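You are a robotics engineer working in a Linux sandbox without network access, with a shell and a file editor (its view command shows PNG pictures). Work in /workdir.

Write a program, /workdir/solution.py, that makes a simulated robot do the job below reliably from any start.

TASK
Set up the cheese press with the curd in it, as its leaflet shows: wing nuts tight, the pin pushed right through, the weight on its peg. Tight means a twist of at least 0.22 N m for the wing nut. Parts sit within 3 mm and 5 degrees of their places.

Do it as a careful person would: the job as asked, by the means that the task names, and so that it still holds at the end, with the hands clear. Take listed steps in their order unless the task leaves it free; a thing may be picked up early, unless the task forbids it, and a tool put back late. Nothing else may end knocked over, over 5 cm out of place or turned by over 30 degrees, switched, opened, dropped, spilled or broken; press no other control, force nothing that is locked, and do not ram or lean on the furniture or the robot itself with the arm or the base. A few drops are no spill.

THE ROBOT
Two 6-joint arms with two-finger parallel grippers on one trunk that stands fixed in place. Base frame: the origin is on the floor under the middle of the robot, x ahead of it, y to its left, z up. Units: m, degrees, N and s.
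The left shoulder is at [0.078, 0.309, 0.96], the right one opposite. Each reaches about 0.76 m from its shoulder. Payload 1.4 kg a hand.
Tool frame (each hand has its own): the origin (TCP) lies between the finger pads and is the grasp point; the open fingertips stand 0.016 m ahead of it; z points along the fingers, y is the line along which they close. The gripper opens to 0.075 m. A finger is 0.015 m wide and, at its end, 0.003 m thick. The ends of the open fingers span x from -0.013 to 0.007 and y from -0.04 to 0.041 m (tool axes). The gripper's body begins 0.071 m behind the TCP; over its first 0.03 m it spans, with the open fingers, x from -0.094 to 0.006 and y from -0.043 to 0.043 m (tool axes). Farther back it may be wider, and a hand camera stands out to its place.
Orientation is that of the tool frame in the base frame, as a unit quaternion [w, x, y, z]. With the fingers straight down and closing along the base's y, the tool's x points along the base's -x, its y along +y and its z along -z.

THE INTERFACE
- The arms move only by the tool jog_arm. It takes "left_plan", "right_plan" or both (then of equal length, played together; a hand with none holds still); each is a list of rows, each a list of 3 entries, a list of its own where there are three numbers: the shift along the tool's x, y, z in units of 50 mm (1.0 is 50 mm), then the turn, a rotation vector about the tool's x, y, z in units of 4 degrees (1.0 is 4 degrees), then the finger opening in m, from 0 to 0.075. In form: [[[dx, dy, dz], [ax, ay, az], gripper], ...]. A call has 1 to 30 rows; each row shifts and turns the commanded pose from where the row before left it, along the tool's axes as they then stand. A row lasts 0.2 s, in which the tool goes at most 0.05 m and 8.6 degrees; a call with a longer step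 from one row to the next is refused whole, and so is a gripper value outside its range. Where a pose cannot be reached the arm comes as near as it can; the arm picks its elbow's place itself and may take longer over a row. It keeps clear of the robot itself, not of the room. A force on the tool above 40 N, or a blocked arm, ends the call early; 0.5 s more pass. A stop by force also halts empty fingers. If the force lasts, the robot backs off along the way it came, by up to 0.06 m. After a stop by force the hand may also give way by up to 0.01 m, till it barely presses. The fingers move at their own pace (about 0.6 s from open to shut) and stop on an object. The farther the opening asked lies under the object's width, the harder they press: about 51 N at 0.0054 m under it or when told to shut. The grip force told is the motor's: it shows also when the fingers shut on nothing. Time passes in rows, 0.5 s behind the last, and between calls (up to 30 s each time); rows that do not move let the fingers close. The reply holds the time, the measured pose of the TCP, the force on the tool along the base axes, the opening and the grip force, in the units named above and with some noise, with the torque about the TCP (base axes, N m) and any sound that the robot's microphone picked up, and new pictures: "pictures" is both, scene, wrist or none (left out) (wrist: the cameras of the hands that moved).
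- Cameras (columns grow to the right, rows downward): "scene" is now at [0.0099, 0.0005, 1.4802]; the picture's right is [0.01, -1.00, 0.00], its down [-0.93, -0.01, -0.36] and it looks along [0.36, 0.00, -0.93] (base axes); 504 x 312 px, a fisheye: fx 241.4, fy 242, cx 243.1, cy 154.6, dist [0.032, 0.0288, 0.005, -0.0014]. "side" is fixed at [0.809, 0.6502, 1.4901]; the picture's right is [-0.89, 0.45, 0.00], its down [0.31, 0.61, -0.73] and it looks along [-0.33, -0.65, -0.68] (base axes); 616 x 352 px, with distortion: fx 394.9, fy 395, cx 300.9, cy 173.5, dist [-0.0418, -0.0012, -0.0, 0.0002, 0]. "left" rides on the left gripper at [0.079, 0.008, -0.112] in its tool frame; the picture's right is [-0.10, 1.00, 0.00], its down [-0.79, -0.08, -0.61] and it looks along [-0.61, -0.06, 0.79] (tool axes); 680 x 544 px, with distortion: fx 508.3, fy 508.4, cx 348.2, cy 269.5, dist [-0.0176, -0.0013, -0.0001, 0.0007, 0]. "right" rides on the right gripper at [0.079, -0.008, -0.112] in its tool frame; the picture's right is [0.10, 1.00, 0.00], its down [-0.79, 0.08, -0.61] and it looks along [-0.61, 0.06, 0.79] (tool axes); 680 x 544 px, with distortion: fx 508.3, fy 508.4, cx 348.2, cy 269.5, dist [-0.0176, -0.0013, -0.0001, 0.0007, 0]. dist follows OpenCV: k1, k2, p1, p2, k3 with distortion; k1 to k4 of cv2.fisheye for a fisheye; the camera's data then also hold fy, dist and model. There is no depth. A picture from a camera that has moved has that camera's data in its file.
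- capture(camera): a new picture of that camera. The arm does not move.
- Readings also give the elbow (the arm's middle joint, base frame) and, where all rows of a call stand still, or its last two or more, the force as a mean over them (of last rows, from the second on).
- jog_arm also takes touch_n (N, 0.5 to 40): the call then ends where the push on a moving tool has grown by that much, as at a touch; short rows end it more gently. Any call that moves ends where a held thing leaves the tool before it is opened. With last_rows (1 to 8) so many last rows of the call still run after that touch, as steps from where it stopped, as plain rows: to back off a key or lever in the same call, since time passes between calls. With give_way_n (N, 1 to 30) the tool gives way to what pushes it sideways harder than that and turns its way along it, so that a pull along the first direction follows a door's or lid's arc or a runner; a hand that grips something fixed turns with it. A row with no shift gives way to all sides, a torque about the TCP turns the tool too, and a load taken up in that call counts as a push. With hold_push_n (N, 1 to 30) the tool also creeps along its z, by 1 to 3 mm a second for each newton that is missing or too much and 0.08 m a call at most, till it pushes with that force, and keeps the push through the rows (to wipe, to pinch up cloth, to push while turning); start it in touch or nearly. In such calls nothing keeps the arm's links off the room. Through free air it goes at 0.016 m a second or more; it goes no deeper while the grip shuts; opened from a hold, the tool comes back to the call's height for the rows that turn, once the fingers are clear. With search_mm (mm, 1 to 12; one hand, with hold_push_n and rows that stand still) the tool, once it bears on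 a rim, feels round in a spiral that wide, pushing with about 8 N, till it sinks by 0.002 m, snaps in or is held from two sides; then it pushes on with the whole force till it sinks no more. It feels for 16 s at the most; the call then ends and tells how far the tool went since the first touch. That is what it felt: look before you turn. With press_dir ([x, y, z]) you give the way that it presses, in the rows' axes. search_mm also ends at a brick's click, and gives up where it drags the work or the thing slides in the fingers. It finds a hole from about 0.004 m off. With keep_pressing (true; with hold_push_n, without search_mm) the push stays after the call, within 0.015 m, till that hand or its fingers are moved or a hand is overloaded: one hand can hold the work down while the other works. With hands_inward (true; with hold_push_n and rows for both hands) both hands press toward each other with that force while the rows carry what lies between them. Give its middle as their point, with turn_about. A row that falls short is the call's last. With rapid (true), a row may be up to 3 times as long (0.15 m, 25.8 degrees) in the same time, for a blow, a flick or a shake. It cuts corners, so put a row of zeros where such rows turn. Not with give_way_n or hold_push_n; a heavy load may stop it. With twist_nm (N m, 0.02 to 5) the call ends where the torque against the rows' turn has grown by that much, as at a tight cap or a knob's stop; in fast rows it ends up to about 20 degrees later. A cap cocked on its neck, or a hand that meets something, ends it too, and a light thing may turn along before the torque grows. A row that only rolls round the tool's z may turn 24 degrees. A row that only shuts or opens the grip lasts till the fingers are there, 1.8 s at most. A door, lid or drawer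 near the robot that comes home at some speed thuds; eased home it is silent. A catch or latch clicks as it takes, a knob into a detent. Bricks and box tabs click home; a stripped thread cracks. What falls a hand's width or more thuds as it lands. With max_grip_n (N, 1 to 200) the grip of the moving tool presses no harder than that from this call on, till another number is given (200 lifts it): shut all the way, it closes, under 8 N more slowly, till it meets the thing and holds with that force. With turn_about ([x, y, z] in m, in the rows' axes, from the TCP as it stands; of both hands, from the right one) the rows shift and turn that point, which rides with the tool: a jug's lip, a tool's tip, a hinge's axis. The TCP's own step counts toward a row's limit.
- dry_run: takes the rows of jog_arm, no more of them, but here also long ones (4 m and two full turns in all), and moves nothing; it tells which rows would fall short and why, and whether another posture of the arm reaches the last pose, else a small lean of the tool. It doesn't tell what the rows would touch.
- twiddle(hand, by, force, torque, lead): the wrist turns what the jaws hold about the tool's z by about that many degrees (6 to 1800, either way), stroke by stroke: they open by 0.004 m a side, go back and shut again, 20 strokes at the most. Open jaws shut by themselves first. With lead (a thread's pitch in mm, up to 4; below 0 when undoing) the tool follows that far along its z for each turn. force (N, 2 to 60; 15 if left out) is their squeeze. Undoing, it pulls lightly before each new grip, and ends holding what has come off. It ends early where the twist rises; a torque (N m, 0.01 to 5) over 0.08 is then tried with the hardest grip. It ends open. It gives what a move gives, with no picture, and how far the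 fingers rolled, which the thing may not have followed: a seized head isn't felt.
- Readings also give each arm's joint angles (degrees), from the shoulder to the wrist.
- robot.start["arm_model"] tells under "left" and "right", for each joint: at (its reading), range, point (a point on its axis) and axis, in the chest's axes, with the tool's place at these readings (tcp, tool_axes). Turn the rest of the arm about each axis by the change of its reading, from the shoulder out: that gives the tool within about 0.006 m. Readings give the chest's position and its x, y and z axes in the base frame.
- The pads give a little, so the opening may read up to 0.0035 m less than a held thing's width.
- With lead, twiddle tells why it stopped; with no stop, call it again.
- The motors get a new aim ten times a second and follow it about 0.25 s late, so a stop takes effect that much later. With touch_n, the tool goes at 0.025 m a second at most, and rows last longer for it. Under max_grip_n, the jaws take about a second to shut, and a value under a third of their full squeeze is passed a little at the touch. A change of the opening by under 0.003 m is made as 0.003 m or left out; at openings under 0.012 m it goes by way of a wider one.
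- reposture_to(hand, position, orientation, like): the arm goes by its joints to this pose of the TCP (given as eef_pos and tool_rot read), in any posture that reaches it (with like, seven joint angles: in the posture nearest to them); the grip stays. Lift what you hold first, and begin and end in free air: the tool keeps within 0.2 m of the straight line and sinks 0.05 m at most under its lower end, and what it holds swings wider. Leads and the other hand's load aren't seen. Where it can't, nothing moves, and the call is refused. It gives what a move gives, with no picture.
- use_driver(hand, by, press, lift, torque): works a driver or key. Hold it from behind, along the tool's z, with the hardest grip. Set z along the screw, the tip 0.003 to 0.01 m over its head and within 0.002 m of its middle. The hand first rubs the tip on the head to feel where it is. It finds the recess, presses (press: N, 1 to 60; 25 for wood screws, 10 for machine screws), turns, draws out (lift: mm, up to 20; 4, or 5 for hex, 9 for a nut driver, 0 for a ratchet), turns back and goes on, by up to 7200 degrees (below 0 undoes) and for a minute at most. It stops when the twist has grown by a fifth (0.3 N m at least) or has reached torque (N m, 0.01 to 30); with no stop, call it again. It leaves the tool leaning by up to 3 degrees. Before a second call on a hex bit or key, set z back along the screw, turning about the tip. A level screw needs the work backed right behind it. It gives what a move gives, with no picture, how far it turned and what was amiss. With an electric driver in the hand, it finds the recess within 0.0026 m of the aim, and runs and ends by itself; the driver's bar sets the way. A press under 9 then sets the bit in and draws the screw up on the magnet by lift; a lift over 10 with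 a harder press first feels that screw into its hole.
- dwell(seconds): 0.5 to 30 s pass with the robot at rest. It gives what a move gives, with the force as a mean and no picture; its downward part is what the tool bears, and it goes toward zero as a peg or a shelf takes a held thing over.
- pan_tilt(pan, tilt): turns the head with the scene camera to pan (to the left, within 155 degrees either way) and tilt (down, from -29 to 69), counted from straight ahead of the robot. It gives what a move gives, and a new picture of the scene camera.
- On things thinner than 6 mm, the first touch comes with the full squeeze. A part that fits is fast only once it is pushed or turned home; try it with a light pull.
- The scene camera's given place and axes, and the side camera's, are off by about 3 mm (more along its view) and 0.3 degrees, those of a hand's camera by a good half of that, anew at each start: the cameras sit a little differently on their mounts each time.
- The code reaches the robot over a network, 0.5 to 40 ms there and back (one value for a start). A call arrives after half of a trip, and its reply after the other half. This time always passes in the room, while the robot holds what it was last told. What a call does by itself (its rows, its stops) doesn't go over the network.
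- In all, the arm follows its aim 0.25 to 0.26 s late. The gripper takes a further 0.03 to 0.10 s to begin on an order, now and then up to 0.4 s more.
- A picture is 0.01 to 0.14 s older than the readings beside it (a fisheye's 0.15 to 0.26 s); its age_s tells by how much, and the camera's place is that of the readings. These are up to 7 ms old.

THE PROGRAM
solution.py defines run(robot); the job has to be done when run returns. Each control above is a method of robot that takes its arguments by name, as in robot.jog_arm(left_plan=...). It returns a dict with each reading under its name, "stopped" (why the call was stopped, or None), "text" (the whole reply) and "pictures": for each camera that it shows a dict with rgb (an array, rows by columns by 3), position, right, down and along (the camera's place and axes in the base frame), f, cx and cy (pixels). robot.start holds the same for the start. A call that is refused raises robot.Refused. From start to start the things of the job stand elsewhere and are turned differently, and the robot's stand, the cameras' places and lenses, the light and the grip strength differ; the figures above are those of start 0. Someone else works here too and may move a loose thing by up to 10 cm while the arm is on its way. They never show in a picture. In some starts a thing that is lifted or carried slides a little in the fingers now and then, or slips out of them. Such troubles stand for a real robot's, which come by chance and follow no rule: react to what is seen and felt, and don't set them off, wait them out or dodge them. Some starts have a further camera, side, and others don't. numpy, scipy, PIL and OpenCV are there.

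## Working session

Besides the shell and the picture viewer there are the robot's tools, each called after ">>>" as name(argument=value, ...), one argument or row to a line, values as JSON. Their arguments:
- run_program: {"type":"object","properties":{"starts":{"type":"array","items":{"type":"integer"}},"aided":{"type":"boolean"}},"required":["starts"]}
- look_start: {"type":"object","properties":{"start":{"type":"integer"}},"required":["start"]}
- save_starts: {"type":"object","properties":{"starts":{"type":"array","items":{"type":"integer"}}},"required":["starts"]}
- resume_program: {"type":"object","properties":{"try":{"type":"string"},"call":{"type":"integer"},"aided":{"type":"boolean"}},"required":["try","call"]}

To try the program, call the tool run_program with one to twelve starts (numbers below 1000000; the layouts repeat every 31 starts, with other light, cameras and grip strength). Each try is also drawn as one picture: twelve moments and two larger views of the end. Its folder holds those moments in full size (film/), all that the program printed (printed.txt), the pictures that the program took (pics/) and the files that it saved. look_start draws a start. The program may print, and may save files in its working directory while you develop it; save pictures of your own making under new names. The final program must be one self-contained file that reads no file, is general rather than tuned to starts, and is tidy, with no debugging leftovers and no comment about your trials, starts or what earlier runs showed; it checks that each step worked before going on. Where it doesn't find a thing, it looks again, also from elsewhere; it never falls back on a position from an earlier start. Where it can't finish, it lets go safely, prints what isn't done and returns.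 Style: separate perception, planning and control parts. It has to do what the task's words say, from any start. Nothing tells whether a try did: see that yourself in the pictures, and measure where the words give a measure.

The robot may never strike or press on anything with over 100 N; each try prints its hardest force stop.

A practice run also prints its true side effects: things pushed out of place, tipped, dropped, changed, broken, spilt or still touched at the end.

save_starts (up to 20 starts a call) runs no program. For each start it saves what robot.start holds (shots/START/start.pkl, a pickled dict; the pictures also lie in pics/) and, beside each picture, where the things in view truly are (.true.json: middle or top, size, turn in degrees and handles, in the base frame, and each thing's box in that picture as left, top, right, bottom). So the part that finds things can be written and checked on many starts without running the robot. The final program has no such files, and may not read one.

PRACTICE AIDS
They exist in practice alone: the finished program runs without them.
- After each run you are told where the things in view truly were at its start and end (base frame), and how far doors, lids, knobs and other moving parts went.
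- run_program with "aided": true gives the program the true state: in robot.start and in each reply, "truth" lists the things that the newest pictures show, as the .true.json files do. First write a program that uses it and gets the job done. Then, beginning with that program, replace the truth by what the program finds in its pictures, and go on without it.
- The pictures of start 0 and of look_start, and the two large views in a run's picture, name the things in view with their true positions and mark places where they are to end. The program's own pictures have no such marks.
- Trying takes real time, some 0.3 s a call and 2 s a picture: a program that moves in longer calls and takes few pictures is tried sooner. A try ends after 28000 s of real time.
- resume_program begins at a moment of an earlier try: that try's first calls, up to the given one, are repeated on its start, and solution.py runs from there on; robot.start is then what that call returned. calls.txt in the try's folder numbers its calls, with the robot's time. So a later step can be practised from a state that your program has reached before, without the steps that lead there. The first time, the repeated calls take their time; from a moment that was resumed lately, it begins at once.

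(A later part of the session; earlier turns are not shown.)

View /workdir/tmp/a.png

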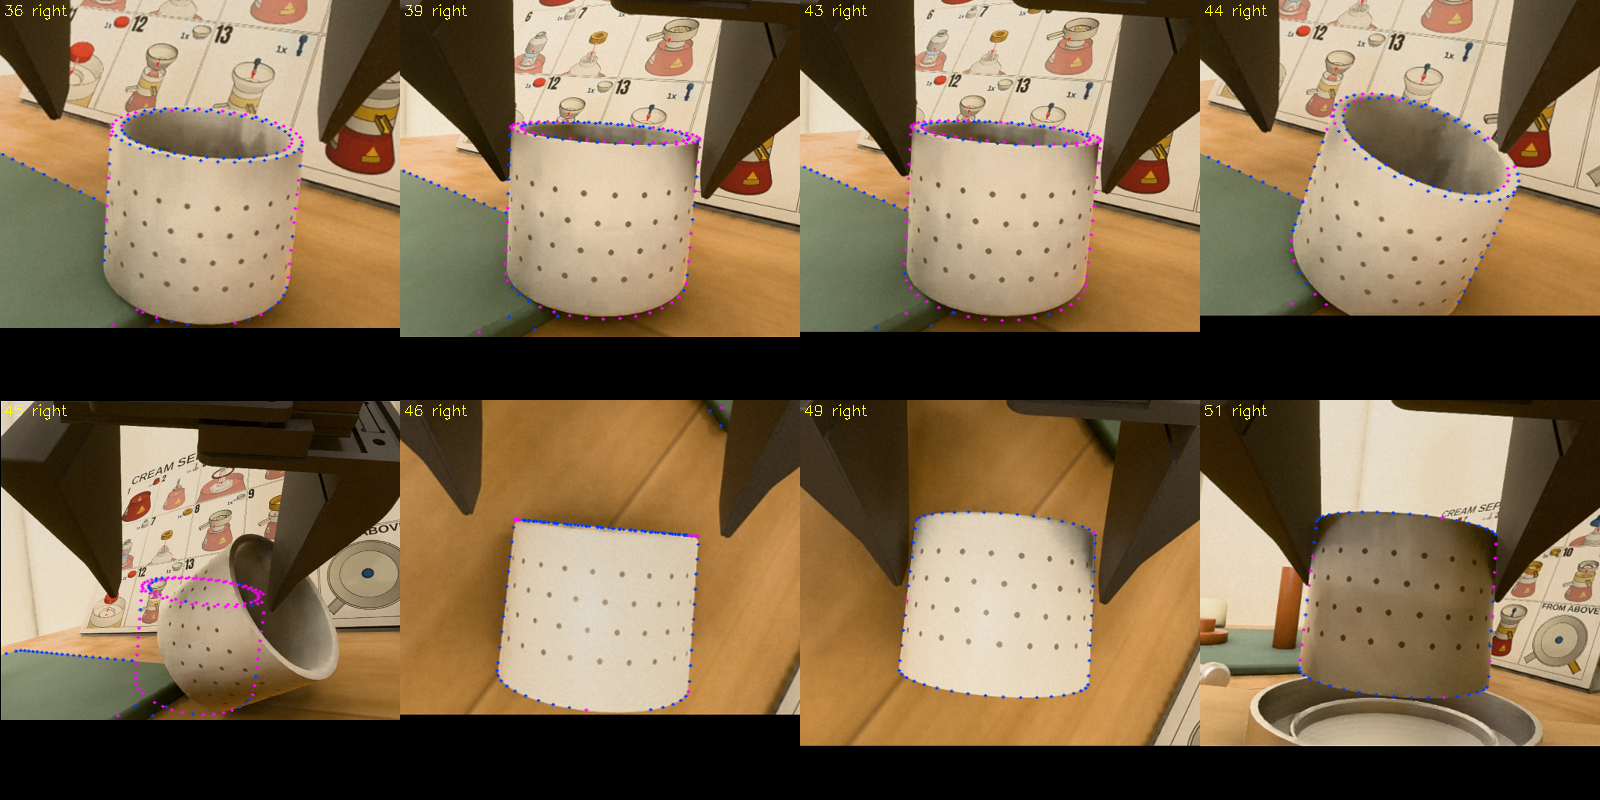

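```bash
cd /workdir && sed -n '/^class Outline/,/^def adjust/p' src/22_view.py; sed -n '/^def aimed_postures/,$p' src/50_space.py
```

```text
class Outline:
    """The edges of a posed shape that face an eye.

    corners lie on the sharp solid, points on its rounded edges; out is nought except on the rim.
    """

    def __init__(self, shape, pose, eye):
        eye = carry(inverse(pose), eye)
        corners, tangents, first, second = shape.edges.transpose(1, 0, 2)
        facing = [np.sum(normal * (eye - corners), axis=1) > 0 for normal in (first, second)]
        rim, keep, mean = (facing[0] ^ facing[1])[:, None], facing[0] | facing[1], first + second
        out = unit(np.cross(tangents, eye - corners))
        out *= np.sign(np.sum(out * mean, axis=1))[:, None]
        core = mean / (1 + np.sum(first * second, axis=1))[:, None]
        points = corners + shape.softs[:, None] * (np.where(rim, out, unit(mean)) - core)
        trust = np.where(rim[:, 0], 1, 1 / (1 + (shape.softs / MM) ** 2))

        centres, axes, radii = shape.stations[:, :3], shape.stations[:, 3:6], shape.stations[:, 6:]
        sideways = np.cross(axes, eye - centres)
        sine = np.minimum(np.abs(radii) / np.maximum(norm(sideways)[:, None], 1e-6), 1)
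        sideways, seen = unit(sideways), sine[:, 0] < 1
        spokes = np.sign(radii) * sideways * np.sqrt(1 - sine ** 2) + np.cross(sideways, axes) * sine
        flanks = (centres + spokes * np.abs(radii))[seen]

        self.corners, self.points = (carry(pose, np.vstack([p[keep], flanks])) for p in (corners, points))
        self.tangents = spin(pose, np.vstack([tangents[keep], axes[seen]]))
        self.out = spin(pose, np.vstack([(out * rim)[keep], spokes[seen]]))
        self.trust = np.r_[trust[keep], np.ones(len(flanks))]


def in_sight(points, eye, bodies, grow):
    clear, rays = np.ones(len(points), bool), eye - points - 0.045 * unit(eye - points)
    for shape, pose in bodies:
        back = inverse(pose)
        clear &= ~shape.crossed(carry(back, points), spin(back, rays), grow)
    return clear


# Brightness, redness and yellowness of each stuff against the table's wood: mean and spread.
TINTS = {"wood": ((0, 0, 0), (0.16, 0.011, 0.06)),
         "pale": ((0, -0.04, -0.03), (0.23, 0.015, 0.07)),
         "green": ((-0.17, -0.243, -0.25), (0.2, 0.022, 0.065)),
         "red": ((-0.25, 0.112, 0.01), (0.27, 0.038, 0.12)),
         "brass": ((-0.2, -0.12, 0.22), (0.31, 0.047, 0.17)),
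         "grey": ((0.22, -0.109, -0.3), (0.24, 0.018, 0.07)),
         "dark": ((-0.62, -0.096, -0.26), (0.13, 0.017, 0.055))}
STUFFS = [*TINTS, "glare"]
UNKNOWN = len(STUFFS)


def tints(rgb):
    return np.log(rgb.astype(np.float32) + 60) @ np.float32([[0.3, 1, 0], [0.6, -1.25, 1], [0.1, 0.25, -1]])


def wood_tint(views):
    """The table's tint in one camera: it is the reddest of the large surfaces."""
    points, found = grid(spaced(0.33, 0.62, 0.01), spaced(-0.5, 0.5, 0.01), [TABLE_TOP]), []
    for view in views:
        pixels = view.project(points)
        found.append(tints(sample(cv2.blur(view.rgb, (3, 3)), pixels)[view.lens.shows(pixels)
                                                                      & view.unhidden(points, [])]))
    found = np.vstack(found)
    low, high = np.percentile(found[:, 1], [72, 95])
    tint = np.median(found[(found[:, 1] >= low) & (found[:, 1] <= high)], axis=0)
    for _ in range(3):
        tint = np.median(found[np.all(np.abs(found - tint) < [0.5, 0.018, 0.15], axis=1)], axis=0)
    return tint


class View:
    """A picture, the camera that took it and the arms as they stood."""

    FAINT = 0.018

    def __init__(self, picture, camera, postures):
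        self.lens, self.camera, self.postures = Lens(picture), camera, dict(postures)
        self.rgb = np.asarray(picture["rgb"])
        tone = cv2.GaussianBlur(np.log(self.rgb.astype(np.float32) + 25), (0, 0), 0.6)
        tone = tone @ np.float32([[0.4, 1.0, 0.35], [0.45, -1.0, 0.35], [0.15, 0, -0.7]])
        dx, dy = (cv2.Scharr(tone, cv2.CV_32F, *order) / 32 for order in ((1, 0), (0, 1)))
        xx, xy, yy = np.sum(dx * dx, axis=2), np.sum(dx * dy, axis=2), np.sum(dy * dy, axis=2)
        self.slopes = np.dstack([xx + yy, xx - yy, 2 * xy]).astype(np.float16)

    def labels(self, wood):
        """Each pixel's stuff; unknown on the hands and on the picture's border."""
        tint = (tints(cv2.GaussianBlur(self.rgb, (0, 0), 0.8)) - wood).astype(np.float32)
        best, labels = np.full(tint.shape[:2], np.inf), np.zeros(tint.shape[:2], np.uint8)
        for label, (mean, spread) in enumerate(np.float32(list(TINTS.values()))):
            cost = (6 + np.square(tint - mean) @ spread ** -2) * np.prod(spread) ** 0.22
            labels[cost < best], best = label, np.minimum(cost, best)
        labels[(self.rgb[..., 0] > 250) & (labels != STUFFS.index("red"))] = STUFFS.index("glare")
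        labels[(self.rgb[..., 1] > 236) | (self.rgb[..., 2] > 200)] = STUFFS.index("grey")
        labels[self.covered([body for posture in self.postures.values() for body in posture.bodies()], 5)] = UNKNOWN
        labels[[0, -1]] = labels[:, [0, -1]] = UNKNOWN
        return labels

    def covered(self, bodies, grow):
        back = inverse(self.pose())
        return self.lens.covered([(shape, back @ pose) for shape, pose in bodies], grow) > 0

    def pose(self):
        return self.camera.pose(self.postures)

    def project(self, points):
        return self.lens.project(carry(inverse(self.pose()), points))

    def unhidden(self, points, things, held_by=None):
        """Which points neither a thing nor a hand covers."""
        eye = self.pose()[:3, 3]
        clear = in_sight(points, eye, [(t.shape, t.pose(self.postures)) for t in things], -0.4 * MM)
        for hand, posture in self.postures.items():
            clear &= in_sight(points, eye, posture.bodies(), (0.3 if hand == held_by else 2) * MM)
        return clear

    def edges_of(self, thing, things):
        """The thing's visible edge points with their pixels, normals in the picture, weights and ways out."""
        line = Outline(thing.shape, thing.pose(self.postures), self.pose()[:3, 3])
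        pixels = self.project(line.points)
        keep = self.lens.shows(pixels)
        keep[keep] = self.unhidden(line.corners[keep], {thing, *things}, thing.parent)
        along = self.project(line.points[keep] + line.tangents[keep] * thing.shape.step) - pixels[keep]
        weights = line.trust[keep] * np.minimum(1, norm(along) / 6)
        return line.points[keep], pixels[keep], unit(along[:, ::-1] * [1, -1]), weights, line.out[keep]

    def edges_near(self, pixels, normals, reach):
        """Offsets and clearness of the few best edges across each normal."""
        steps = np.arange(-reach - 1, reach + 2)
        lines = pixels[:, None] + steps[:, None] * normals[:, None]
        low, high = np.maximum(lines.min(axis=(0, 1)) - 3, 0).astype(int), (lines.max(axis=(0, 1)) + 4).astype(int)
        slopes = sample(self.slopes[low[1]:high[1], low[0]:high[0]].astype(np.float32), lines - low, cv2.INTER_CUBIC)
        doubled = np.c_[normals[:, 0] ** 2 - normals[:, 1] ** 2, 2 * normals[:, 0] * normals[:, 1]]
        across = np.sum(slopes[..., 1:] * doubled[:, None], axis=2)
        power = np.sqrt(np.maximum(slopes[..., 0] + across, 0) / 2)
        before, here, after = power[:, :-2], power[:, 1:-1], power[:, 2:]
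        aligned = np.clip(2.5 * across / (np.abs(slopes[..., 0]) + 1e-9) - 1.2, 0, 1)[:, 1:-1]
        clear = here ** 2 / (here ** 2 + self.FAINT ** 2) * aligned * ((here > before) & (here >= after))
        offsets = steps[1:-1] + np.clip((after - before) / (2 * (2 * here - before - after) + 1e-9), -0.5, 0.5)
        best = np.argsort(-clear, axis=1)[:, :max(4, reach // 5)]
        return np.take_along_axis(offsets, best, 1), np.take_along_axis(clear, best, 1)


class Match:
    """The edges of one thing in one view, with the picture's edges near them."""

    def __init__(self, view, thing, things, reach):
        self.view, self.thing = view, thing
        self.points, pixels, normals, self.weights, out = view.edges_of(thing, things)
        if self.weights.sum() < 6:
            return
        self.offsets, self.clear = view.edges_near(pixels, normals, reach)
        moved = view.project(self.points + 0.1 * MM * np.eye(3)[:, None]) - pixels
        slope = np.sum(moved * normals, axis=2).T / (0.1 * MM)
        self.rows, self.swell = np.hstack([slope, np.cross(self.points, slope)]), np.sum(slope * out, axis=1)

    def twists(self, errors):
        """The twists that the errors give the thing against the camera."""
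        twists = np.zeros((6, 6 * len(errors.slots)))
        for sign, frame in ((1, self.thing), (-1, self.view.camera)):
            for error, lever in frame.levers(self.view.postures):
                if error in errors.slots:
                    twists[:, errors.slots[error]] += sign * lever
        return twists

    def pull(self, moved, width):
        """Where each edge point is drawn to, and how surely."""
        near = self.clear * np.exp(-0.5 * ((self.offsets - moved[..., None]) / width) ** 2)
        total = near.sum(axis=-1)
        return np.sum(near * self.offsets, axis=-1) / (total + 1e-9), total / (total + 0.15)

    def weighted(self, weights):
        """The rows times their weights, less what a slightly thicker or thinner outline would explain."""
        share = weights * self.swell
        return self.rows.T * weights - np.outer(self.rows.T @ share, share) / (share @ self.swell + (0.25 * MM) ** -2)

    def supported(self, moved):
        return np.max(self.clear * np.exp(-0.5 * ((self.offsets - moved[..., None]) / 1.3) ** 2), axis=-1) @ self.weights


def extent(matches):
    return sum(match.weights.sum() for match in matches)


def support(matches):
    """The share of the edges that the pictures bear out."""
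    return sum(match.supported(np.zeros(1)) for match in matches) / (extent(matches) + 8)


def matches_of(views, seen, things, reach):
    matches = [Match(view, thing, things, reach) for view in views for thing in seen]
    return [match for match in matches if match.weights.sum() >= 6]


def adjust(views, seen, free, things=(), reaches=(8, 4, 3)):
def aimed_postures(limb, targets, distances, rng, wide=0.15):
    """Reachable postures whose hand camera looks at the targets from these distances."""
    count, chain = len(targets), limb.chain
    bearing = np.arctan2(*(targets - chain.foot)[:, 1::-1].T)
    yaw, pitch, lean = rng.uniform([-110, -30, -35], [110, 45, 35], (count, 3)).T * DEG
    axes = tool_axes(bearing + yaw, pitch, lean)
    mount = limb.camera.local()
    rays = unit(rng.uniform([-wide, -0.42, 1], [wide, -0.1, 1], (count, 3)))
    offsets = mount[:3, 3] + distances[:, None] * spin(mount, rays)
    joints = chain.solve(pose_of(axes, targets - (axes @ offsets[..., None])[..., 0]))
    radius = norm((chain.tool(np.nan_to_num(joints))[:, :3, 3] - chain.foot)[:, :2])
    return joints[(chain.spare(joints) > 7 * DEG) & (radius > 0.25) & (np.abs(joints[:, 0]) < 75 * DEG)]


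def sight(limb, lens, joints, points):
    """How well the open hand's camera shows each point from each posture, 0 to 1, and from where."""
    tools = limb.chain.tool(joints)
    cameras = tools @ limb.camera.local()
    local = carry(inverse(cameras), points)
    pixels = lens.project(local)
    mask = lens.covered([(shape, inverse(limb.camera.local()) @ pose)
                         for shape, pose in hand_bodies(np.eye(4), WIDE_OPEN)], 12)
    shown = lens.shows(pixels, 25) & (sample(mask, pixels, cv2.INTER_NEAREST) == 0)
    return shown * np.minimum(1, (0.33 / norm(local)) ** 2), unit(cameras[:, None, :3, 3] - points)


def survey_postures(space, lens, cells, start, count, rng):
    """Postures whose pictures together show the cells, from more than one side."""
    targets = cells[rng.integers(len(cells), size=4000)]
    joints = aimed_postures(space.limb, targets, rng.uniform(0.3, 0.48, len(targets)), rng)[:500]
    joints = joints[space.room(joints, hand_probes(WIDE_OPEN)) > 0.025]
    quality, ways = sight(space.limb, lens, joints, cells)
    quality = quality * np.clip(1.5 * ways[..., 2], 0, 1)
    chosen, want = [], np.ones(quality.shape)
    for _ in range(count):
        best = np.argmax(np.sum(quality * want, axis=1))
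        alike = np.exp(-(angle_between(ways, ways[best]) / (20 * DEG)) ** 2)
        want *= 1 - np.sqrt(quality[best]) * (0.6 + 0.35 * alike)
        chosen.append(joints[best])
    ordered = [start]
    while chosen:
        ordered.append(chosen.pop(int(np.argmin(effort(ordered[-1], np.array(chosen))))))
    return ordered[1:]


def viewpoints(space, lens, points, screens, eyes, rng, distances=(0.22, 0.33)):
    """Postures that show the points past the screens, the best first; they look across the eyes' way."""
    middle, count = points.mean(axis=0), 4000
    joints = aimed_postures(space.limb, np.tile(middle, (count, 1)), rng.uniform(*distances, count), rng, 0.45)
    cameras = space.chain.tool(joints) @ space.limb.camera.local()
    joints = joints[(space.arm_room(joints) > 0.03) & ((cameras[:, 0, 3] > 0.18) | (cameras[:, 2, 3] > 1))][:500]
    if not len(joints):
        return joints
    quality, ways = sight(space.limb, lens, joints, points)
    places = (space.chain.tool(joints) @ space.limb.camera.local())[:, :3, 3]
    merit = np.clip(4 * ways[:, 0, 2], 0, 1) / norm(places - middle) ** 0.7
    for eye in eyes:
        merit *= np.minimum(np.sin(angle_between(places - middle, eye - middle)), 0.93) + 0.05
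    best = np.argsort(-merit * quality.mean(axis=1))[:300]
    best = best[space.room(joints[best], hand_probes(WIDE_OPEN)) > 0.03][:50]
    shown = [np.mean(quality[i] * in_sight(points, places[i], screens, 2 * MM)) for i in best]
    return joints[best[np.argsort(-merit[best] * np.square(shown))]]
```

```bash
cd /workdir && sed -n 28,64p src/10_parts.py; python - <<'E'
import json,glob,collections
r=collections.defaultdict(dict)
for f in glob.glob('shots/*/pics/*scene*.true.json'):
    s=int(f.split('/')[1]); d=json.load(open(f)); d=d if isinstance(d,list) else d.get('things',d)
    for t in d:
        if any(k in t['name'] for k in ('mould','dish','follower')): r[s%31][t['name'].split()[-1]]=round((t.get('centre') or t.get('middle'))[2]*1000)
print({k:tuple(v.get(n) for n in ('mould','dish','follower')) for k,v in sorted(r.items())})
E
```

```text
    "base": Shape([box(both(150), both(65), (4, DECK), "pale", soft=2)]
                  + [Tube(8, DECK, ROD_TOP, at=(x, 0, 0), soft=1) for x in RODS]
                  + [Ball(8.2, (x, y, DECK + 2.8)) for x, y in STUDS] + [Tube(8, 0, 4, at=foot) for foot in FEET], step=5,
                  marks=[((x, y, DECK + 4), "red") for x, y in STUDS] + [((x, 0, ROD_TOP - 5), "grey") for x in RODS]),
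    "dish": Shape([Tube(100, 0, 18, "grey", bore=95), Tube(95, 0, 4, "grey"), Tube(73, 4, 8, "grey", bore=69)],
                  step=6),
    "mould": Shape([Tube(67, 0, 52, "grey", bore=59.8), Tube(60, 0, 3, "grey")], step=5),
    "curd": Shape([Tube(54, 0, 40, "grey", soft=3)]),
    "follower": Shape([Tube(58, 0, 12, "red", soft=0.8), Tube(28, 12, 26, "red", soft=0.8)]),
    "pillar": Shape([Tube(25.7, 0, 92, "red", bore=9.2)], step=3),
    "bridge": Shape([box(both(104), both(19), (0, 16), "pale")]
                    + [box((PIVOT[0] - 11, PIVOT[0] + 11), (7.6 * s, 15.5 * s), (16, 61), "pale") for s in (1, -1)],
                    [Tube(d, 0, 16, at=(x, 0, 0)) for x, d in ((-ROD_SPAN, 9), (0, 14.8), (ROD_SPAN, 9))]
                    + [Tube(6.4, *ends, at=(PIVOT[0], 0, PIVOT[1]), axis=Y) for ends in ((-15.5, -7.6), (7.6, 15.5))]),
    "nut": Shape([Tube(16.9, 0, 11, "brass", bore=8.4), wing(1), wing(-1)], step=2),
    "plunger": Shape([Tube(13.8, 0, 45, "grey"), Tube(22, 45, 54.8, "grey"), Tube(16, 54.8, 58, "grey")], step=2.5,
                     shiny=True),
    "lever": Shape([box(both(115), both(7), (0, 22), "red"), Tube(8, 22, 38, at=(LEVER_PEG, 0, 0))],
                   [Tube(6.4, -7, 7, at=(LEVER_HOLE[0], 0, LEVER_HOLE[1]), axis=Y)],
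                   marks=[((LEVER_PEG, 0, 37), "grey")]),
    "pin": Shape([Hull([(9.3 * np.cos(a), 9.3 * np.sin(a), z) for a in np.arange(6) * 60 * DEG for z in (0, 18)],
                       "brass", 0.6), Tube(6, -37, 0, "brass", soft=1)], step=2.5),
    "weight": Shape([Tube(44, 0, 28, "dark", bore=9.2, soft=0.8)], step=3),
}

LEAFLET = Hull([(x, y, z) for x, z in ((-3, 0), (80, 280), (220, 0)) for y in both(230)])

COUNTS = {"base": 1, "dish": 1, "mould": 1, "curd": 1, "lever": 1, "bridge": 1, "follower": 1, "pillar": 2,
          "weight": 1, "pin": 1, "nut": 2, "holder": 1, "plunger": 1}
FLAT = ("board", "base", "holder")
ROUND = ("dish", "mould", "curd", "follower", "pillar", "plunger", "weight")
EITHER_END = ("curd", "pillar", "weight")

# The ways in which a part can lie, the usual one first: its own direction that then points down.
RESTS = {"dish": [-Z, Z], "mould": [-Z, X, Z], "curd": [-Z, X], "follower": [-Z, Z, X + Z], "pillar": [-Z, X],
         "bridge": [-Z, Y, -Y], "nut": [-Z, Y, Y - Z, Z], "plunger": [-Z, X - 0.08 * Z, Z], "lever": [-Z, Y, -Y],
         "pin": [Y, Z], "weight": [-Z, X], "board": [-Z], "base": [-Z], "holder": [-Z]}
{0: (776, 759, 763), 1: (776, 758, 761), 2: (776, 758, 763), 3: (776, 758, 763), 4: (776, 759, 763), 5: (776, 759, 763), 6: (776, 759, 763), 7: (776, 759, 763), 8: (776, 759, 763), 9: (776, 759, 763), 10: (776, 759, 763), 11: (773, 758, 763), 12: (773, 759, 763), 13: (776, 759, 763), 14: (776, 759, 763), 15: (776, 759, 763), 16: (776, 759, 763), 17: (776, 759, 760), 18: (776, 759, 759), 19: (773, 759, 763), 20: (776, 759, 763), 21: (776, 759, 763), 22: (773, 759, 763), 23: (776, 757, 760), 24: (774, 759, 763), 25: (776, 759, 763), 26: (776, 759, 763), 27: (776, 759, 763), 28: (776, 758, 763), 29: (776, 757, 763), 30: (773,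 759, 760)}
```

```bash
cd /workdir && export OMP_NUM_THREADS=1 OPENBLAS_NUM_THREADS=1 && grep -h 'inspect mould' runs/05[1235]_start*/log.txt | awk '{print $NF}' | tr '\n' ' '; echo; cat > tmp/u4.py <<'E'
import sys, re; sys.path.insert(0,'/workdir/dev')
from hlib import *
P=__builtins__.print
def ev(scene, t, views):
    m = matches_of(views, [t], scene.things, 3); return np.array([extent(m), support(m)*(extent(m)+8)])
for d in sorted(glob.glob('runs/055_start*/log.txt')):
    L = open(d).read().split('\n')
    ns = [int(m.group(1)) for l in L if (m:=re.search(r' v(\d+) (catch mould|mould fit)', l))]
    ns += [int(m.group(1)) for l in L if (m:=re.search(r' v(\d+) (curd fit)', l))][:1]
    out=[]
    for n in sorted(set(ns)):
        scene, views, free, seen, r = undump(os.path.dirname(d)+f'/v{n:03d}.pkl')
        t = scene.all('mould')[0]; a = ev(scene, t, views)
        t.assume(t.local() @ turn(X*np.pi, t.shape.middle), t.error.spread, t.parent); b = ev(scene, t, views)
        out.append('%.0f/%.0f' % tuple((a-b)[::-1]))
    P(d.split('/')[1][4:], ' '.join(out))
E
python tmp/u4.py
```

```text
0.0 0.0 0.5 0.8 0.0 0.5 14.6 0.0 17.0 0.0 0.0 0.6 0.6 0.6 0.0 0.0 0.0 0.5 0.0 0.4 13.2 14.2 0.0 0.6 0.0 0.7 0.6 12.7 13.9 0.0 0.0 0.3 0.0 13.3 1.2 0.0 0.0 16.5 16.5 90.8 
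start104 -19/-37 -22/-35 -19/-34 -19/-34 -21/-34 -28/-45 -21/-34 -20/-35 -18/-34 -20/-35 -18/-35 -23/-37 -37/-52
start105 -19/-37 -20/-34 -17/-34 -13/-34 -22/-34 -17/-34 -17/-34 -39/-55 -41/-63 -39/-64 -42/-65 -45/-69 -41/-60
start107 -25/-39 -20/-39 -14/-39 -6/-39 -15/-39 -22/-52 -33/-63 -28/-63 -34/-63 -34/-64 -43/-57
start108 -25/-39 -16/-39 -25/-39 -23/-39 -23/-39 -22/-39 -19/-39 -16/-39 -17/-43 -20/-46 -23/-46 -25/-46 -24/-46 -25/-46 -24/-46 -21/-46 -41/-59
start109 -27/-34 -27/-35 -21/-34 -15/-34 -22/-33 -37/-51 -27/-42 -32/-50 -35/-53 -40/-54 -41/-56
start111 -26/-37 -23/-34 -22/-34 -22/-35 -22/-35 -21/-34 -21/-34 -25/-34 -35/-51 -39/-57 -41/-58 -42/-57 -41/-58 -41/-57 -40/-57 -44/-61 -39/-57
start81 -8/-15 -5/-9 0/0 -0/-0 0/-0 -5/-11 -15/-22 -15/-22 -12/-21 -12/-21 -13/-23 -12/-22 -43/-59
start82 -26/-34 -26/-35 -22/-34 -19/-34 -17/-34 -25/-46 -16/-34 -18/-37 -18/-36 -23/-34 -44/-60
start88 -24/-39 -19/-39 -17/-39 -12/-39 -16/-39 -24/-57 -22/-51 -25/-51 -25/-52 -27/-56 -39/-53
start89 -27/-37 -25/-37 -24/-34 -21/-34 -22/-35 -23/-34 -26/-35 -22/-34 -24/-36 -4/-35 -30/-32 -14/-15 -14/-15 -0/-0 0/0 0/0 -11/-16 -15/-30 -12/-30 -14/-30 -14/-30 -16/-31 -15/-59
```

```bash
cd /workdir && sed -n '/^class Hull/,$p' src/00_head.py; sed -n 1,27p src/10_parts.py
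```

```text
class Hull:
    """A convex solid, given by its corners and the radius of its edges in millimetres."""

    def __init__(self, corners, stuff=None, soft=0.3):
        self.corners, self.stuff, self.soft = np.array(corners, float) * MM, stuff, soft * MM
        self.hull = ConvexHull(self.corners)
        self.planes = np.unique(self.hull.equations.round(7), axis=0)

    def distance(self, points):
        beyond = points @ self.planes[:, :3].T + self.planes[:, 3]
        return beyond.max(axis=-1)

    def crossed(self, start, ray, grow):
        """Whether the stretches from start to start + ray pass through the solid."""
        room = grow - (start @ self.planes[:, :3].T + self.planes[:, 3])
        rate = ray @ self.planes[:, :3].T + 1e-12
        reach = room / rate
        return np.where(rate < 0, reach, 0).max(axis=1) < np.where(rate > 0, reach, 1).min(axis=1).clip(max=1)

    def edges(self, step):
        """Rows of point, tangent and the normals of the two faces that meet there."""
        hull, rows = self.hull, []
        for i, corners in enumerate(hull.simplices):
            for k, j in enumerate(hull.neighbors[i]):
                first, second = hull.equations[i, :3], hull.equations[j, :3]
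                if i < j and first @ second < 0.999:
                    a, b = self.corners[np.delete(corners, k)]
                    rows += [[a + (b - a) * t, unit(b - a), first, second] for t in spaced(0, 1, step / norm(b - a))]
        return rows

    def stations(self, step):
        return []

    def skin(self, step):
        """Rows of point and normal, spread over the faces."""
        rows = []
        for plane in self.planes:
            normal = plane[:3]
            face = self.corners[np.abs(self.corners @ normal + plane[3]) < 1e-6]
            u = unit(np.cross(normal, Z if abs(normal[2]) < 0.9 else X))
            v = np.cross(normal, u)
            flat = grid(*(spaced((face @ w).min(), (face @ w).max(), step) for w in (u, v)))
            points = flat @ [u, v] - plane[3] * normal
            rows += [[p, normal] for p in points[self.distance(points) < 1e-6]]
        return rows


class Tube:
    """A round solid with an optional bore, in millimetres, from low to high along its axis."""

    def __init__(self, diameter, low, high, stuff=None, bore=0, at=(0, 0, 0), axis=Z, soft=0.3):
        self.radius, self.bore, self.low, self.high = diameter / 2 * MM, bore / 2 * MM, low * MM, high * MM
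        self.at, self.axis, self.stuff, self.soft = np.array(at, float) * MM, axis, stuff, soft * MM
        rim = self.spokes(self.radius, self.radius / 2) * self.radius
        self.corners = np.vstack([self.at + rim + axis * h for h in (self.low, self.high)])

    def spokes(self, radius, step):
        angles = spaced(0, 2 * np.pi, min(step / radius, 30 * DEG))[:, None]
        return np.cos(angles) * np.roll(self.axis, 1) + np.sin(angles) * np.roll(self.axis, 2)

    def distance(self, points):
        points = points - self.at
        height = points @ self.axis
        out = np.sqrt(np.maximum(np.sum(points * points, axis=-1) - height * height, 0))
        across = np.maximum(out - self.radius, self.bore - out) if self.bore else out - self.radius
        along = np.maximum(self.low - height, height - self.high)
        return np.where((across > 0) & (along > 0), np.hypot(across, along), np.maximum(across, along))

    def crossed(self, start, ray, grow):
        start = start - self.at
        height, climb = start @ self.axis, ray @ self.axis + 1e-12
        ends = np.array([self.low - grow - height, self.high + grow - height]) / climb
        first, last = ends.min(axis=0).clip(min=0), ends.max(axis=0).clip(max=1)
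        start, ray = start - height[:, None] * self.axis, ray - climb[:, None] * self.axis
        nearest = np.clip(-np.sum(start * ray, axis=1) / (np.sum(ray * ray, axis=1) + 1e-12), first, last)
        out = [norm(start + ray * t[:, None]) for t in (first, nearest, last)]
        hollow = np.maximum(out[0], out[2]) < self.bore - grow if self.bore else False
        return (first < last) & (out[1] < self.radius + grow) & ~np.asarray(hollow)

    def circles(self, radius, facing, step):
        return [[self.at + spoke * radius + self.axis * height, np.cross(self.axis, spoke), self.axis * side,
                 spoke * facing]
                for height, side in ((self.low, -1), (self.high, 1)) for spoke in self.spokes(radius, step)]

    def edges(self, step):
        return self.circles(self.radius, 1, step) + (self.circles(self.bore, -1, step) if self.bore else [])

    def stations(self, step):
        """Rows of a point on the axis, the axis and the signed radius, for the two outlines."""
        return [np.r_[self.at + self.axis * h, self.axis, self.radius * side]
                for h in spaced(self.low + self.soft, self.high - self.soft, step) for side in (1, -1)]

    def skin(self, step):
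        rows = [[self.at + spoke * radius + self.axis * h, spoke * facing]
                for radius, facing in ((self.radius, 1), (self.bore, -1)) if radius > step * (facing < 0)
                for h in spaced(self.low, self.high, step) for spoke in self.spokes(radius, step)]
        return rows + [[self.at + spoke * radius + self.axis * height, self.axis * side]
                       for height, side in ((self.low, -1), (self.high, 1))
                       for radius in spaced(self.bore, self.radius, step) for spoke in self.spokes(radius, step)]


class Ball:
    """A ball, in millimetres."""

    WAYS = unit(grid([-1, 0, 1], [-1, 0, 1], [-1, 0, 1])[:13])

    def __init__(self, diameter, at, stuff=None):
        self.radius, self.at, self.stuff, self.soft = diameter / 2 * MM, np.array(at) * MM, stuff, 0
        self.corners = self.at + self.radius * np.vstack(both(self.WAYS))

    def distance(self, points):
        return norm(points - self.at) - self.radius

    def crossed(self, start, ray, grow):
        share = np.clip(np.sum((self.at - start) * ray, axis=1) / np.sum(ray * ray, axis=1), 0, 1)
        return self.distance(start + ray * share[:, None]) < grow

    def edges(self, step):
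        return []

    def stations(self, step):
        return [np.r_[self.at, way, radius] for way in self.WAYS for radius in both(self.radius)]

    def skin(self, step):
        return []


def box(x, y, z, stuff=None, soft=0.3):
    return Hull(grid(x, y, z), stuff, soft)


def both(half):
    return -half, half


class Shape:
    """Solids and the holes through them, with the edges and surface points that pictures show.

    Marks are small spots of another stuff that tell which way round the shape lies. A shiny shape
    has its stuff's colour only where it faces up.
    """

    def __init__(self, solids, holes=(), step=4, marks=(), shiny=False):
        self.solids, self.shiny, self.step, step = solids, shiny, step * MM, step * MM
        self.marks = [(np.array(point) * MM, stuff) for point, stuff in marks]
        self.corners = np.vstack([s.corners for s in solids])
        self.bounds = np.array([self.corners.min(axis=0), self.corners.max(axis=0)])
        self.middle = self.bounds.mean(axis=0)
        self.reach = norm(self.corners - self.middle).max()
        edges = [(row, s.soft) for s in solids for row in s.edges(step)]
        edges += [(row[:3] + row[2:3], 0) for hole in holes for row in hole.circles(hole.radius, -1, step / 2)]
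        rows, softs = np.array([row for row, _ in edges]), np.array([soft for _, soft in edges])
        bare = self.distance(rows[:, 0] + 0.3 * MM * (rows[:, 2] + rows[:, 3])) > -0.1 * MM
        self.edges, self.softs = rows[bare], softs[bare]
        self.stations = np.array([row for s in solids for row in s.stations(step)]).reshape(-1, 7)
        skin = [(row, s.stuff) for s in solids for row in s.skin(1.5 * step)]
        rows, stuffs = np.array([row for row, _ in skin]), np.array([stuff for _, stuff in skin])
        bare = self.distance(rows[:, 0] + MM * rows[:, 1]) > 0.5 * MM
        for hole in holes:
            bare &= hole.distance(rows[:, 0]) > MM
        self.skin, self.stuff = rows[bare], solids[0].stuff
        self.tinted = self.skin[stuffs[bare] == self.stuff]
        self.points = np.vstack([self.edges[:, 0], self.skin[:, 0]])
        self.sparse = thinned(self.points, 12 * MM)

    def distance(self, points):
        return np.min([s.distance(points) for s in self.solids], axis=0)

    def crossed(self, start, ray, grow):
        t = np.clip(np.sum((self.middle - start) * ray, axis=1) / np.sum(ray * ray, axis=1), 0, 1)
        near = norm(start + ray * t[:, None] - self.middle) < self.reach + grow
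        if near.any():
            near[near] = np.any([s.crossed(start[near], ray[near], grow) for s in self.solids], axis=0)
        return near


# ---- The parts. Sizes in millimetres; z is up as a part sits in the press. ----

TABLE_TOP = 0.74
DECK = 28
PRESS_AXIS = -36
ROD_SPAN = 88
RODS = (PRESS_AXIS - ROD_SPAN, PRESS_AXIS + ROD_SPAN)
ROD_TOP = 155
FEET = grid(both(130), both(48), [0])
STUDS = grid(both(38.9), both(38.9)) + (PRESS_AXIS, 0)
PIVOT = (-35, 50.4)
LEVER_HOLE = (-103, 11)
LEVER_PEG = 97
BRIDGE_TOP = DECK + 92 + 16
THREAD = 7
PITCH = 1.25


def wing(side):
    outline = ((7, 2.8), (10.4, 2.8), (18.2, 13.3), (16.7, 17.8), (11.4, 17.1), (7, 10))
    return Hull([(side * x, y, z) for x, z in outline for y in both(1.7)], "brass", soft=1)


SHAPES = {
    "board": Shape([box(both(160), both(130), (0, 10), "green", soft=2)], step=10),
    "holder": Shape([box(both(14), both(14), (0, 16), "pale")], [Tube(15, 0, 16)], step=3),
```

```bash
cd /workdir && export OMP_NUM_THREADS=1 OPENBLAS_NUM_THREADS=1 && cp -r src tmp/src_055 && python - <<'E'
import sys; sys.path.insert(0,'dev')
import lib; print({k:len(s.edges) for k,s in lib.SHAPES.items()})
from ed import *
sub('00', """        bare = self.distance(rows[:, 0] + 0.3 * MM * (rows[:, 2] + rows[:, 3])) > -0.1 * MM
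""", """        beside = rows[:, :1] + 0.3 * MM * (np.array([[1, 1], [1, -1], [-1, 1]]) @ rows[:, 2:])
        bare = self.distance(beside).min(axis=1) > -0.1 * MM
""")
E
./build.sh dev/harness.py dev/x_run.py; python - <<'E'
import sys; sys.path.insert(0,'dev')
import lib; print({k:len(s.edges) for k,s in lib.SHAPES.items()})
E
python tmp/u4.py
```

```text
{'board': 236, 'holder': 154, 'base': 436, 'dish': 328, 'mould': 198, 'curd': 84, 'follower': 114, 'pillar': 78, 'bridge': 534, 'nut': 161, 'plunger': 93, 'lever': 308, 'pin': 102, 'weight': 116}
{'board': 236, 'holder': 154, 'base': 436, 'dish': 228, 'mould': 122, 'curd': 84, 'follower': 114, 'pillar': 78, 'bridge': 534, 'nut': 157, 'plunger': 93, 'lever': 308, 'pin': 102, 'weight': 116}
start104 17/33 22/35 18/33 17/33 19/33 27/43 18/33 18/34 15/33 16/34 16/34 23/35 34/45
start105 18/32 18/34 16/33 12/34 20/34 15/33 16/34 38/55 39/59 40/60 42/61 44/64 40/52
start107 23/34 19/34 14/34 4/34 12/34 22/47 30/58 27/58 32/59 33/57 44/54
start108 23/34 17/34 23/34 22/34 21/34 21/34 17/34 16/34 15/39 18/41 21/41 24/41 23/41 23/41 22/41 21/41 40/51
start109 27/34 27/34 20/34 14/34 21/33 34/50 28/43 31/50 33/52 41/53 39/49
start111 24/33 22/34 20/34 21/34 20/34 19/33 20/34 25/34 33/50 38/56 37/58 40/57 39/57 39/56 39/56 42/60 37/49
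start81 13/18 -0/0 0/0 -0/-0 0/-0 5/10 13/19 13/19 11/18 11/18 11/20 11/19 41/52
start82 25/34 26/34 20/33 17/33 16/33 25/46 17/33 17/36 17/35 21/34 41/52
start88 23/34 19/34 16/34 9/34 15/34 22/52 21/47 23/47 24/48 26/52 41/50
start89 26/33 23/33 25/34 20/34 22/34 21/34 25/34 20/34 23/31 5/34 30/31 0/0 0/0 -0/-0 0/0 0/0 9/17 15/30 11/30 14/30 14/30 14/31 14/51
```

```bash
cd /workdir && export OMP_NUM_THREADS=1 OPENBLAS_NUM_THREADS=1 && python - <<'E'
import sys; sys.path.insert(0,'dev')
from ed import *
sub('26', """            thing.assume(thing.pose(), LEVEL if thing.kind in FLAT else LOCATED)
        return fit > 0.4
""", """            pose = self.mouth_found(thing, views) if thing.kind == "mould" else thing.pose()
            thing.assume(pose, LEVEL if thing.kind in FLAT else LOCATED)
        return fit > 0.4

    def mouth_found(self, mould, views):
        \"\"\"The mould's pose with its mouth at the end that shows an inner rim; its outline is the same both ways.\"\"\"
        def evidence(pose):
            matches = matches_of(views, [Thing("mould", pose, LOCATED)], self.besides(mould), 3)
            return (support(matches) - 0.5) * (extent(matches) + 8) + 5 * pose[2, 2]

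        return max(mould.pose(), mould.pose() @ turn(X * np.pi, mould.shape.middle), key=evidence)
""")
sub('80', '''        """Yields views of a thing and of this much room round it: from two sides, and then from three."""
''', '''        """Yields views of a thing and of this much room round it: from two sides, and then from three.

        The mould is not looked at from beside its wall, since that does not show which end is open.
        """
''')
sub('80', """        far = 0.2 + 0.6 * (radius + thing.shape.reach)
        for count in range(3):
            if self.watch(arm, points, [view.pose()[:3, 3] for view in views], (far, far + 0.1), screens=screens):
                views.append(self.rig.look(arm.hand))
""", """        far = 0.2 + 0.6 * (radius + thing.shape.reach)
        eyes = 2 * list(middle + thing.pose()[:3, :2].T) if thing.kind == "mould" else []
        for count in range(3):
            if self.watch(arm, points, eyes, (far, far + 0.1), screens=screens):
                views.append(self.rig.look(arm.hand))
                eyes.append(views[-1].pose()[:3, 3])
""")
sub('80', """                arrived = miss(0) < allowed
""", """                arrived = miss(0) < allowed + max(take.pinch.width - 0.025, 0) / 20
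""")
sub('80', """        pin.assume(pin.local(), spread_of(0.7, 0.6), arm.hand, pin.pivot)
        self.start_pin(arm)
        self.work_pin(arm)
""", """        pin.assume(pin.local(), spread_of(0.7, [0.6, 2, 0.6]), arm.hand, pin.pivot)
        self.start_pin(arm)
        pin.assume(pin.local(), spread_of(0.7, [0.6, 1, 0.6]), arm.hand, pin.pivot)
        self.work_pin(arm)
""")
E
for s in 82 88 109; do grep -h '!!' runs/055_start$s/log.txt; done; W=170 ./lg 055_start105 2340 2393 'settle|xx' | tail -22;  W=170 ./lg 055_start109 2026 2043 'settle|xx'; W=170 ./lg 055_start108 740 773 'settle|xx' | tail -12; W=170 ./lg 055_start81 740 785 'settle|xx' | tail -12
```

```text
2298 !! While pushing through the pin: a move was stopped: stopped in row 6 (left hand): the held thing left the tool; the commanded pose is now the measured one <checks>install>fetch>pick>advance>send>.
2611 !! While pushing through the pin: the pin does not sit well <checks>install>leave>.
1110 !! While tightening the nut: the nut cannot be brought to its place <install>fetch>.
1442 !! While tightening the nut: the nut is not in the hand as it should be <install>fetch>pick>.
2813 !! While pushing through the pin: a move was stopped: stopped in row 24 (right hand): the held thing left the tool; the commanded pose is now the measured one <checks>install>fetch>put_down>move>travel>send>.
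2042 !! While tightening the nut: the right arm does not reach <<genexpr>>screw>reach_for>stroke>reaching>.
2346 v374 plunger fit 0.43/0.54 lift 1.2/35 aside [0.3 -0.8 0.] tilt 0.2 inhand [3. 0.3 -4.9][0.3 -10.6 -0.8] base [0.4 -0.9 0.2]
2353 confirm plunger True fit 0.54 local [0.6 -0.2 -18.6]
2356 == CK 13plunger call 1240 cpu 562
2368 inspect lever True at [602.4 -250.6 769.5] yaw 80.6 tilt 0.6
2368 plan lever right pinch 1 cost 7.2 tilt 30
2371 v375 catch lever 0.65 moved [0.5 -1.6 1.6]
2375 stroke 28 miss [-1.1 -1.5 -1.]
2375 v376 catch lever 0.77 moved [-0.6 -0.7 -0.8]
2378 stroke 28 miss [-0.6 0.5 0.5]
2378 v377 catch lever 0.77 moved [-0.2 0.2 -0.]
2380 stroke 0 miss [0.3 -0.3 -1.1]
2380 v378 catch lever 0.76 moved [0.5 -0.2 -0.6]
2380 reach True miss [1. 0.7 0.2]
2383 grip right gap 13.3 force 36.2
2385 v379 catch lever 0.65 moved [0.9 6.2 -4.9]
2392 !! While fitting the lever: the lever is not in the hand as it should be <fetch>pick>.
2026 NOTE jog_arm stopped in row 4 (left hand): the torque grew by the amount asked [-0.08, -0.13, 0.07]
2029 anchor left moved [0.1 0.1 0.] lag [-0.2 -0.4 0.2] [-0.2 -0.5 0.3]
2029 wind True read 0.12 q6 27.0
2029 v310 nut fit 0.28 moved [0.8 -0.4 -0.2]
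2034 screw True angle 109 gap -0.79
2034 turn right pinch 2 cost 4.6 tilt 15 angle 185
2042 anchor right moved [1.1 2.5 0.] lag [0.1 -1.7 2.] [0. -1.5 1.7]
2042 v311 catch nut 0.63 moved [-1.4 -0.8 -0.]
2042 !! While tightening the nut: the right arm does not reach <<genexpr>>screw>reach_for>stroke>reaching>.
748 inspect nut True at [459.7 -171.7 752.2] yaw 56.1 tilt 30.4
748 plan nut left pinch 5 cost 7.4 tilt 22
759 v121 catch nut 0.66 moved [0.2 0.4 0.5]
762 stroke 28 miss [3.5 0.6 1.7]
762 v122 catch nut 0.68 moved [-2.5 -0.6 0.4]
764 stroke 28 miss [1.6 2.9 -0.7]
764 v123 catch nut 0.66 moved [2.2 0.3 0.1]
767 stroke 0 miss [-0. 0.1 2.6]
767 v124 catch nut 0.65 moved [-0.2 0. 0.2]
772 stroke 28 miss [-1.3 0.1 0.9]
772 v125 catch nut 0.69 moved [1.4 0.2 -1.6]
772 !! While tightening the nut: the left arm does not reach <install>fetch>pick>reach_for>stroke>reaching>.
759 grip right gap 31.1 force 21.4
761 v113 catch bridge 0.72 moved [-0.5 -3.5 -1.7]
764 v114 catch bridge 0.70 moved [-0.1 -0.2 0.]
769 v115 bridge fit 0.54/0.69 lift 38.9/35 aside [-5.8 -0.7 0. -5.8 1. 0.] tilt 0.6 inhand [2. -1. 1.1][0. -0. -0.1] base [-4.1 -1.6 -0.4]
776 anchor left moved [-0.1 -0.6 0.5] lag [0.1 1.3 -0.2] [-0.1 1.3 -0.2]
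776 v116 bridge fit 0.65/0.69 lift 41.6/35 aside [-8.4 -5.6 0. -8.4 -3.5 0.] tilt 0.9 inhand [2.1 -1.2 0.8][-0.2 0.1 0.1] base [-3.3 -4.7 -0.4]
776 cross v116 bridge fit 0.65/0.69 angle 68 from [-8.4 -5.6 41.1] to [-8.5 -6.7 40.1] tool [-0.8 3.1 -1.3]
781 stroke 12 miss [-0.7 1.2 -6.6]
781 v117 bridge fit 0.64/0.73 lift 40.3/35 aside [-0.2 -1.7 0. -0.2 -1.6 0.] tilt 2.0 inhand [2.3 -1.1 0.2][-0.2 -0.3 0.] base [-3.2 -1.2 -0.2]
784 stroke 8 miss [0.3 -1.9 -0.8]
784 v118 bridge fit 0.66/0.70 lift 40.5/35 aside [-0.8 0.6 0. -0.8 1.1 0.] tilt 2.2 inhand [2.5 -1.1 0.1][-0.3 -2.1 -0.] base [-3.5 -1.5 -0.3]
784 !! While fitting the bridge: the right arm does not reach <insert>enter>stroke>reaching>.
```

```bash
cd /workdir && export OMP_NUM_THREADS=1 OPENBLAS_NUM_THREADS=1 && W=150 ./lg 055_start82 2200 2400 'settle|stroke|catch base|lift' | head -40; echo; W=150 ./lg 055_start88 2760 2920 'settle|stroke|catch base|lift' | head -24;
```

```text
2207 v365 catch pin 0.73 moved [3.8 -0. -2.1]
2207 inspect pin True at [444.7 -408.5 758.3] yaw 165.8 tilt 90.7
2207 plan pin right pinch 2 cost 18.2 tilt 16 -> stage
2232 v366 catch pin 0.76 moved [1. 1.6 0.9]
2234 v367 catch pin 0.69 moved [-0.2 0.1 0.]
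2237 v368 catch pin 0.70 moved [-0.3 -0.6 -0.1]
2237 reach True miss [0.7 1.2 0.9]
2240 grip right gap 17.5 force 16.1
2242 v369 catch pin 0.71 moved [3.4 -1.1 1.8]
2257 v370 pin fit 0.77 moved [-2.8 0.8 -4.1]
2276 inspect pin True at [514.4 24.7 749.6] yaw 56.9 tilt 91.0
2276 plan pin left pinch 2 cost 7.2 tilt 16
2284 v371 catch pin 0.64 moved [-2.4 -0.8 -1.2]
2286 v372 catch pin 0.68 moved [2.1 -1.9 -2.5]
2289 v373 catch pin 0.68 moved [-0.3 0.3 0.5]
2292 v374 catch pin 0.70 moved [-0.7 0.4 0.3]
2292 reach True miss [-0.1 -0.1 1.]
2295 grip left gap 17.5 force 15.5
2295 NOTE jog_arm stopped in row 6 (left hand): the held thing left the tool
2298 anchor left moved [-0.1 0. -0.1] lag [-0.1 -0.5 0.3] [-0.1 -0.5 0.2]
2298 !! While pushing through the pin: a move was stopped: stopped in row 6 (left hand): the held thing left the tool; the commanded pose is now the m
2298 v375 catch pin 0.04 moved [2.3 2.7 -1.2]
2307 anchor left moved [0.1 0.1 -0.] lag [-0. 1.4 -0.7] [-0. 1.4 -0.7]
2313 inspect base True at [426.4 -81.4 817.5] yaw -68.4 tilt 0.0
2318 anchor right moved [0.6 0.7 0.9] lag [-0.2 -1.4 -0.] [-0.1 -1.3 0.2]
2365 review weight [401 -533 764] 0.84, holder [412 139 758] 0.84, pin [503 19 748] 0.66
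2379 inspect pin True at [503.3 18.3 748.1] yaw 45.4 tilt 90.0
2379 plan pin left pinch 2 cost 10.8 tilt 15
2386 anchor left moved [0.1 -0.1 -0.] lag [0.1 -0.9 -1.6] [0.1 -1. -1.5]
2386 v377 catch pin 0.60 moved [-0.4 0.4 -0.1]
2389 v378 catch pin 0.63 moved [0.6 -0.6 -0.2]
2392 v379 catch pin 0.69 moved [1.2 -1.6 -2.2]
2395 v380 catch pin 0.67 moved [-0.2 0. 0.5]
2398 v381 catch pin 0.70 moved [-0.6 0.7 0.7]
2398 reach True miss [-2.2 -1.1 -0.4]

2760 confirm lever True fit 0.75 local [68.4 -0.2 36.2]
2763 == CK 14lever call 1322 cpu 834
2775 inspect pin True at [398.9 -555.3 758.5] yaw -168.7 tilt 90.9
2775 plan pin right pinch 3 cost 16.4 tilt 1 -> stage
2795 v391 catch pin 0.76 moved [-0.4 0.5 0.2]
2798 v392 catch pin 0.71 moved [-0.1 -0.1 0.3]
2800 v393 catch pin 0.74 moved [0.5 -0. -1.1]
2800 reach True miss [0. 1.1 -0.7]
2803 grip right gap 54.3 force 14.7
2805 v394 catch pin 0.79 moved [1. -1.3 1.8]
2805 NOTE jog_arm heard: thud | stopped in row 24 (right hand): the held thing left the tool
2813 anchor right moved [-0.4 0.3 -0.] lag [-0.2 15.1 -9.4] [-0.3 15.1 -9.4]
2813 !! While pushing through the pin: a move was stopped: stopped in row 24 (right hand): the held thing left the tool; the commanded pose is now the
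2813 v395 catch pin 0.16 moved [-0.2 1.6 -1.2]
2824 anchor left moved [-1.1 -1. 0.6] lag [0.4 -2.2 0.1] [0.2 -2.1 -0.]
2834 inspect base True at [389.2 -165.8 817.5] yaw -82.6 tilt 0.0
2840 v396 pin fit 0.03 moved [1.4 1.4 -1.1]
2868 inspect pin False at [366. -543.5 758.1] yaw -172.5 tilt 90.0
2881 inspect pin False at [366. -543.5 758.1] yaw -172.5 tilt 90.0
```

```bash
cd /workdir && python - <<'E'
import glob,re
for d in sorted(glob.glob('runs/*_start*/log.txt')):
    L=open(d).read().split('\n'); last=''
    for i,l in enumerate(L):
        if re.match(r'\d+ (plan|turn|drag|level|round) ',l): last=l
        if 'NOTE' in l and 'left the tool' in l and ' drag ' not in last and ' turn ' not in last:
            g=next(x for x in L[i::-1] if ' grip ' in x)
            w=next((re.search(r'<(.*)>',x).group(1) for x in L[i:i+4] if '!!' in x and '<' in x),'')
            print(d.split('/')[1], l.split()[0], '|', ' '.join(last.split()[1:]), '|', ' '.join(g.split()[:1]+g.split()[3:]), 'thud' if 'thud' in l else '', w[-36:])
E
ls runs/*/log.txt | wc -l
```

```text
051_start75 2738 | level left pinch 9 cost 1.6 with gap 1.6 | 2471 gap 7.0 force 7.6  insert_pin>wriggle>send
051_start79 2769 | level left pinch 0 cost 3.0 with gap 5.6 | 2704 gap 6.8 force 29.9  
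051_start84 397 | plan curd left pinch 0 cost 4.5 tilt 28 | 385 gap 47.3 force 3.5  insert>enter>stroke>send
052_start69 2079 | plan lever right pinch 17 cost 12.1 tilt 45 -> stage | 2077 gap 6.5 force 36.8  fetch>put_down>move>travel>send
052_start69 2608 | plan weight right pinch 0 cost 1.5 tilt 30 | 2608 gap 43.6 force 42.1  ecks>install>fetch>pick>advance>send
054_start71 244 |  | 244 gap 47.1 force 3.8  
054_start71 349 |  | 346 gap 48.3 force 3.3  
055_start81 3055 | plan pin left pinch 2 cost 14.0 tilt 46 | 2987 gap 17.4 force 15.9  sert_pin>start_pin>enter>stroke>send
055_start82 2295 | plan pin left pinch 2 cost 7.2 tilt 16 | 2295 gap 17.5 force 15.5  ecks>install>fetch>pick>advance>send
055_start82 2591 | level right pinch 1 cost 0.9 with gap 0.9 | 2514 gap 7.1 force 8.9  
055_start88 2805 | plan pin right pinch 3 cost 16.4 tilt 1 -> stage | 2803 gap 54.3 force 14.7 thud tall>fetch>put_down>move>travel>send
40
```

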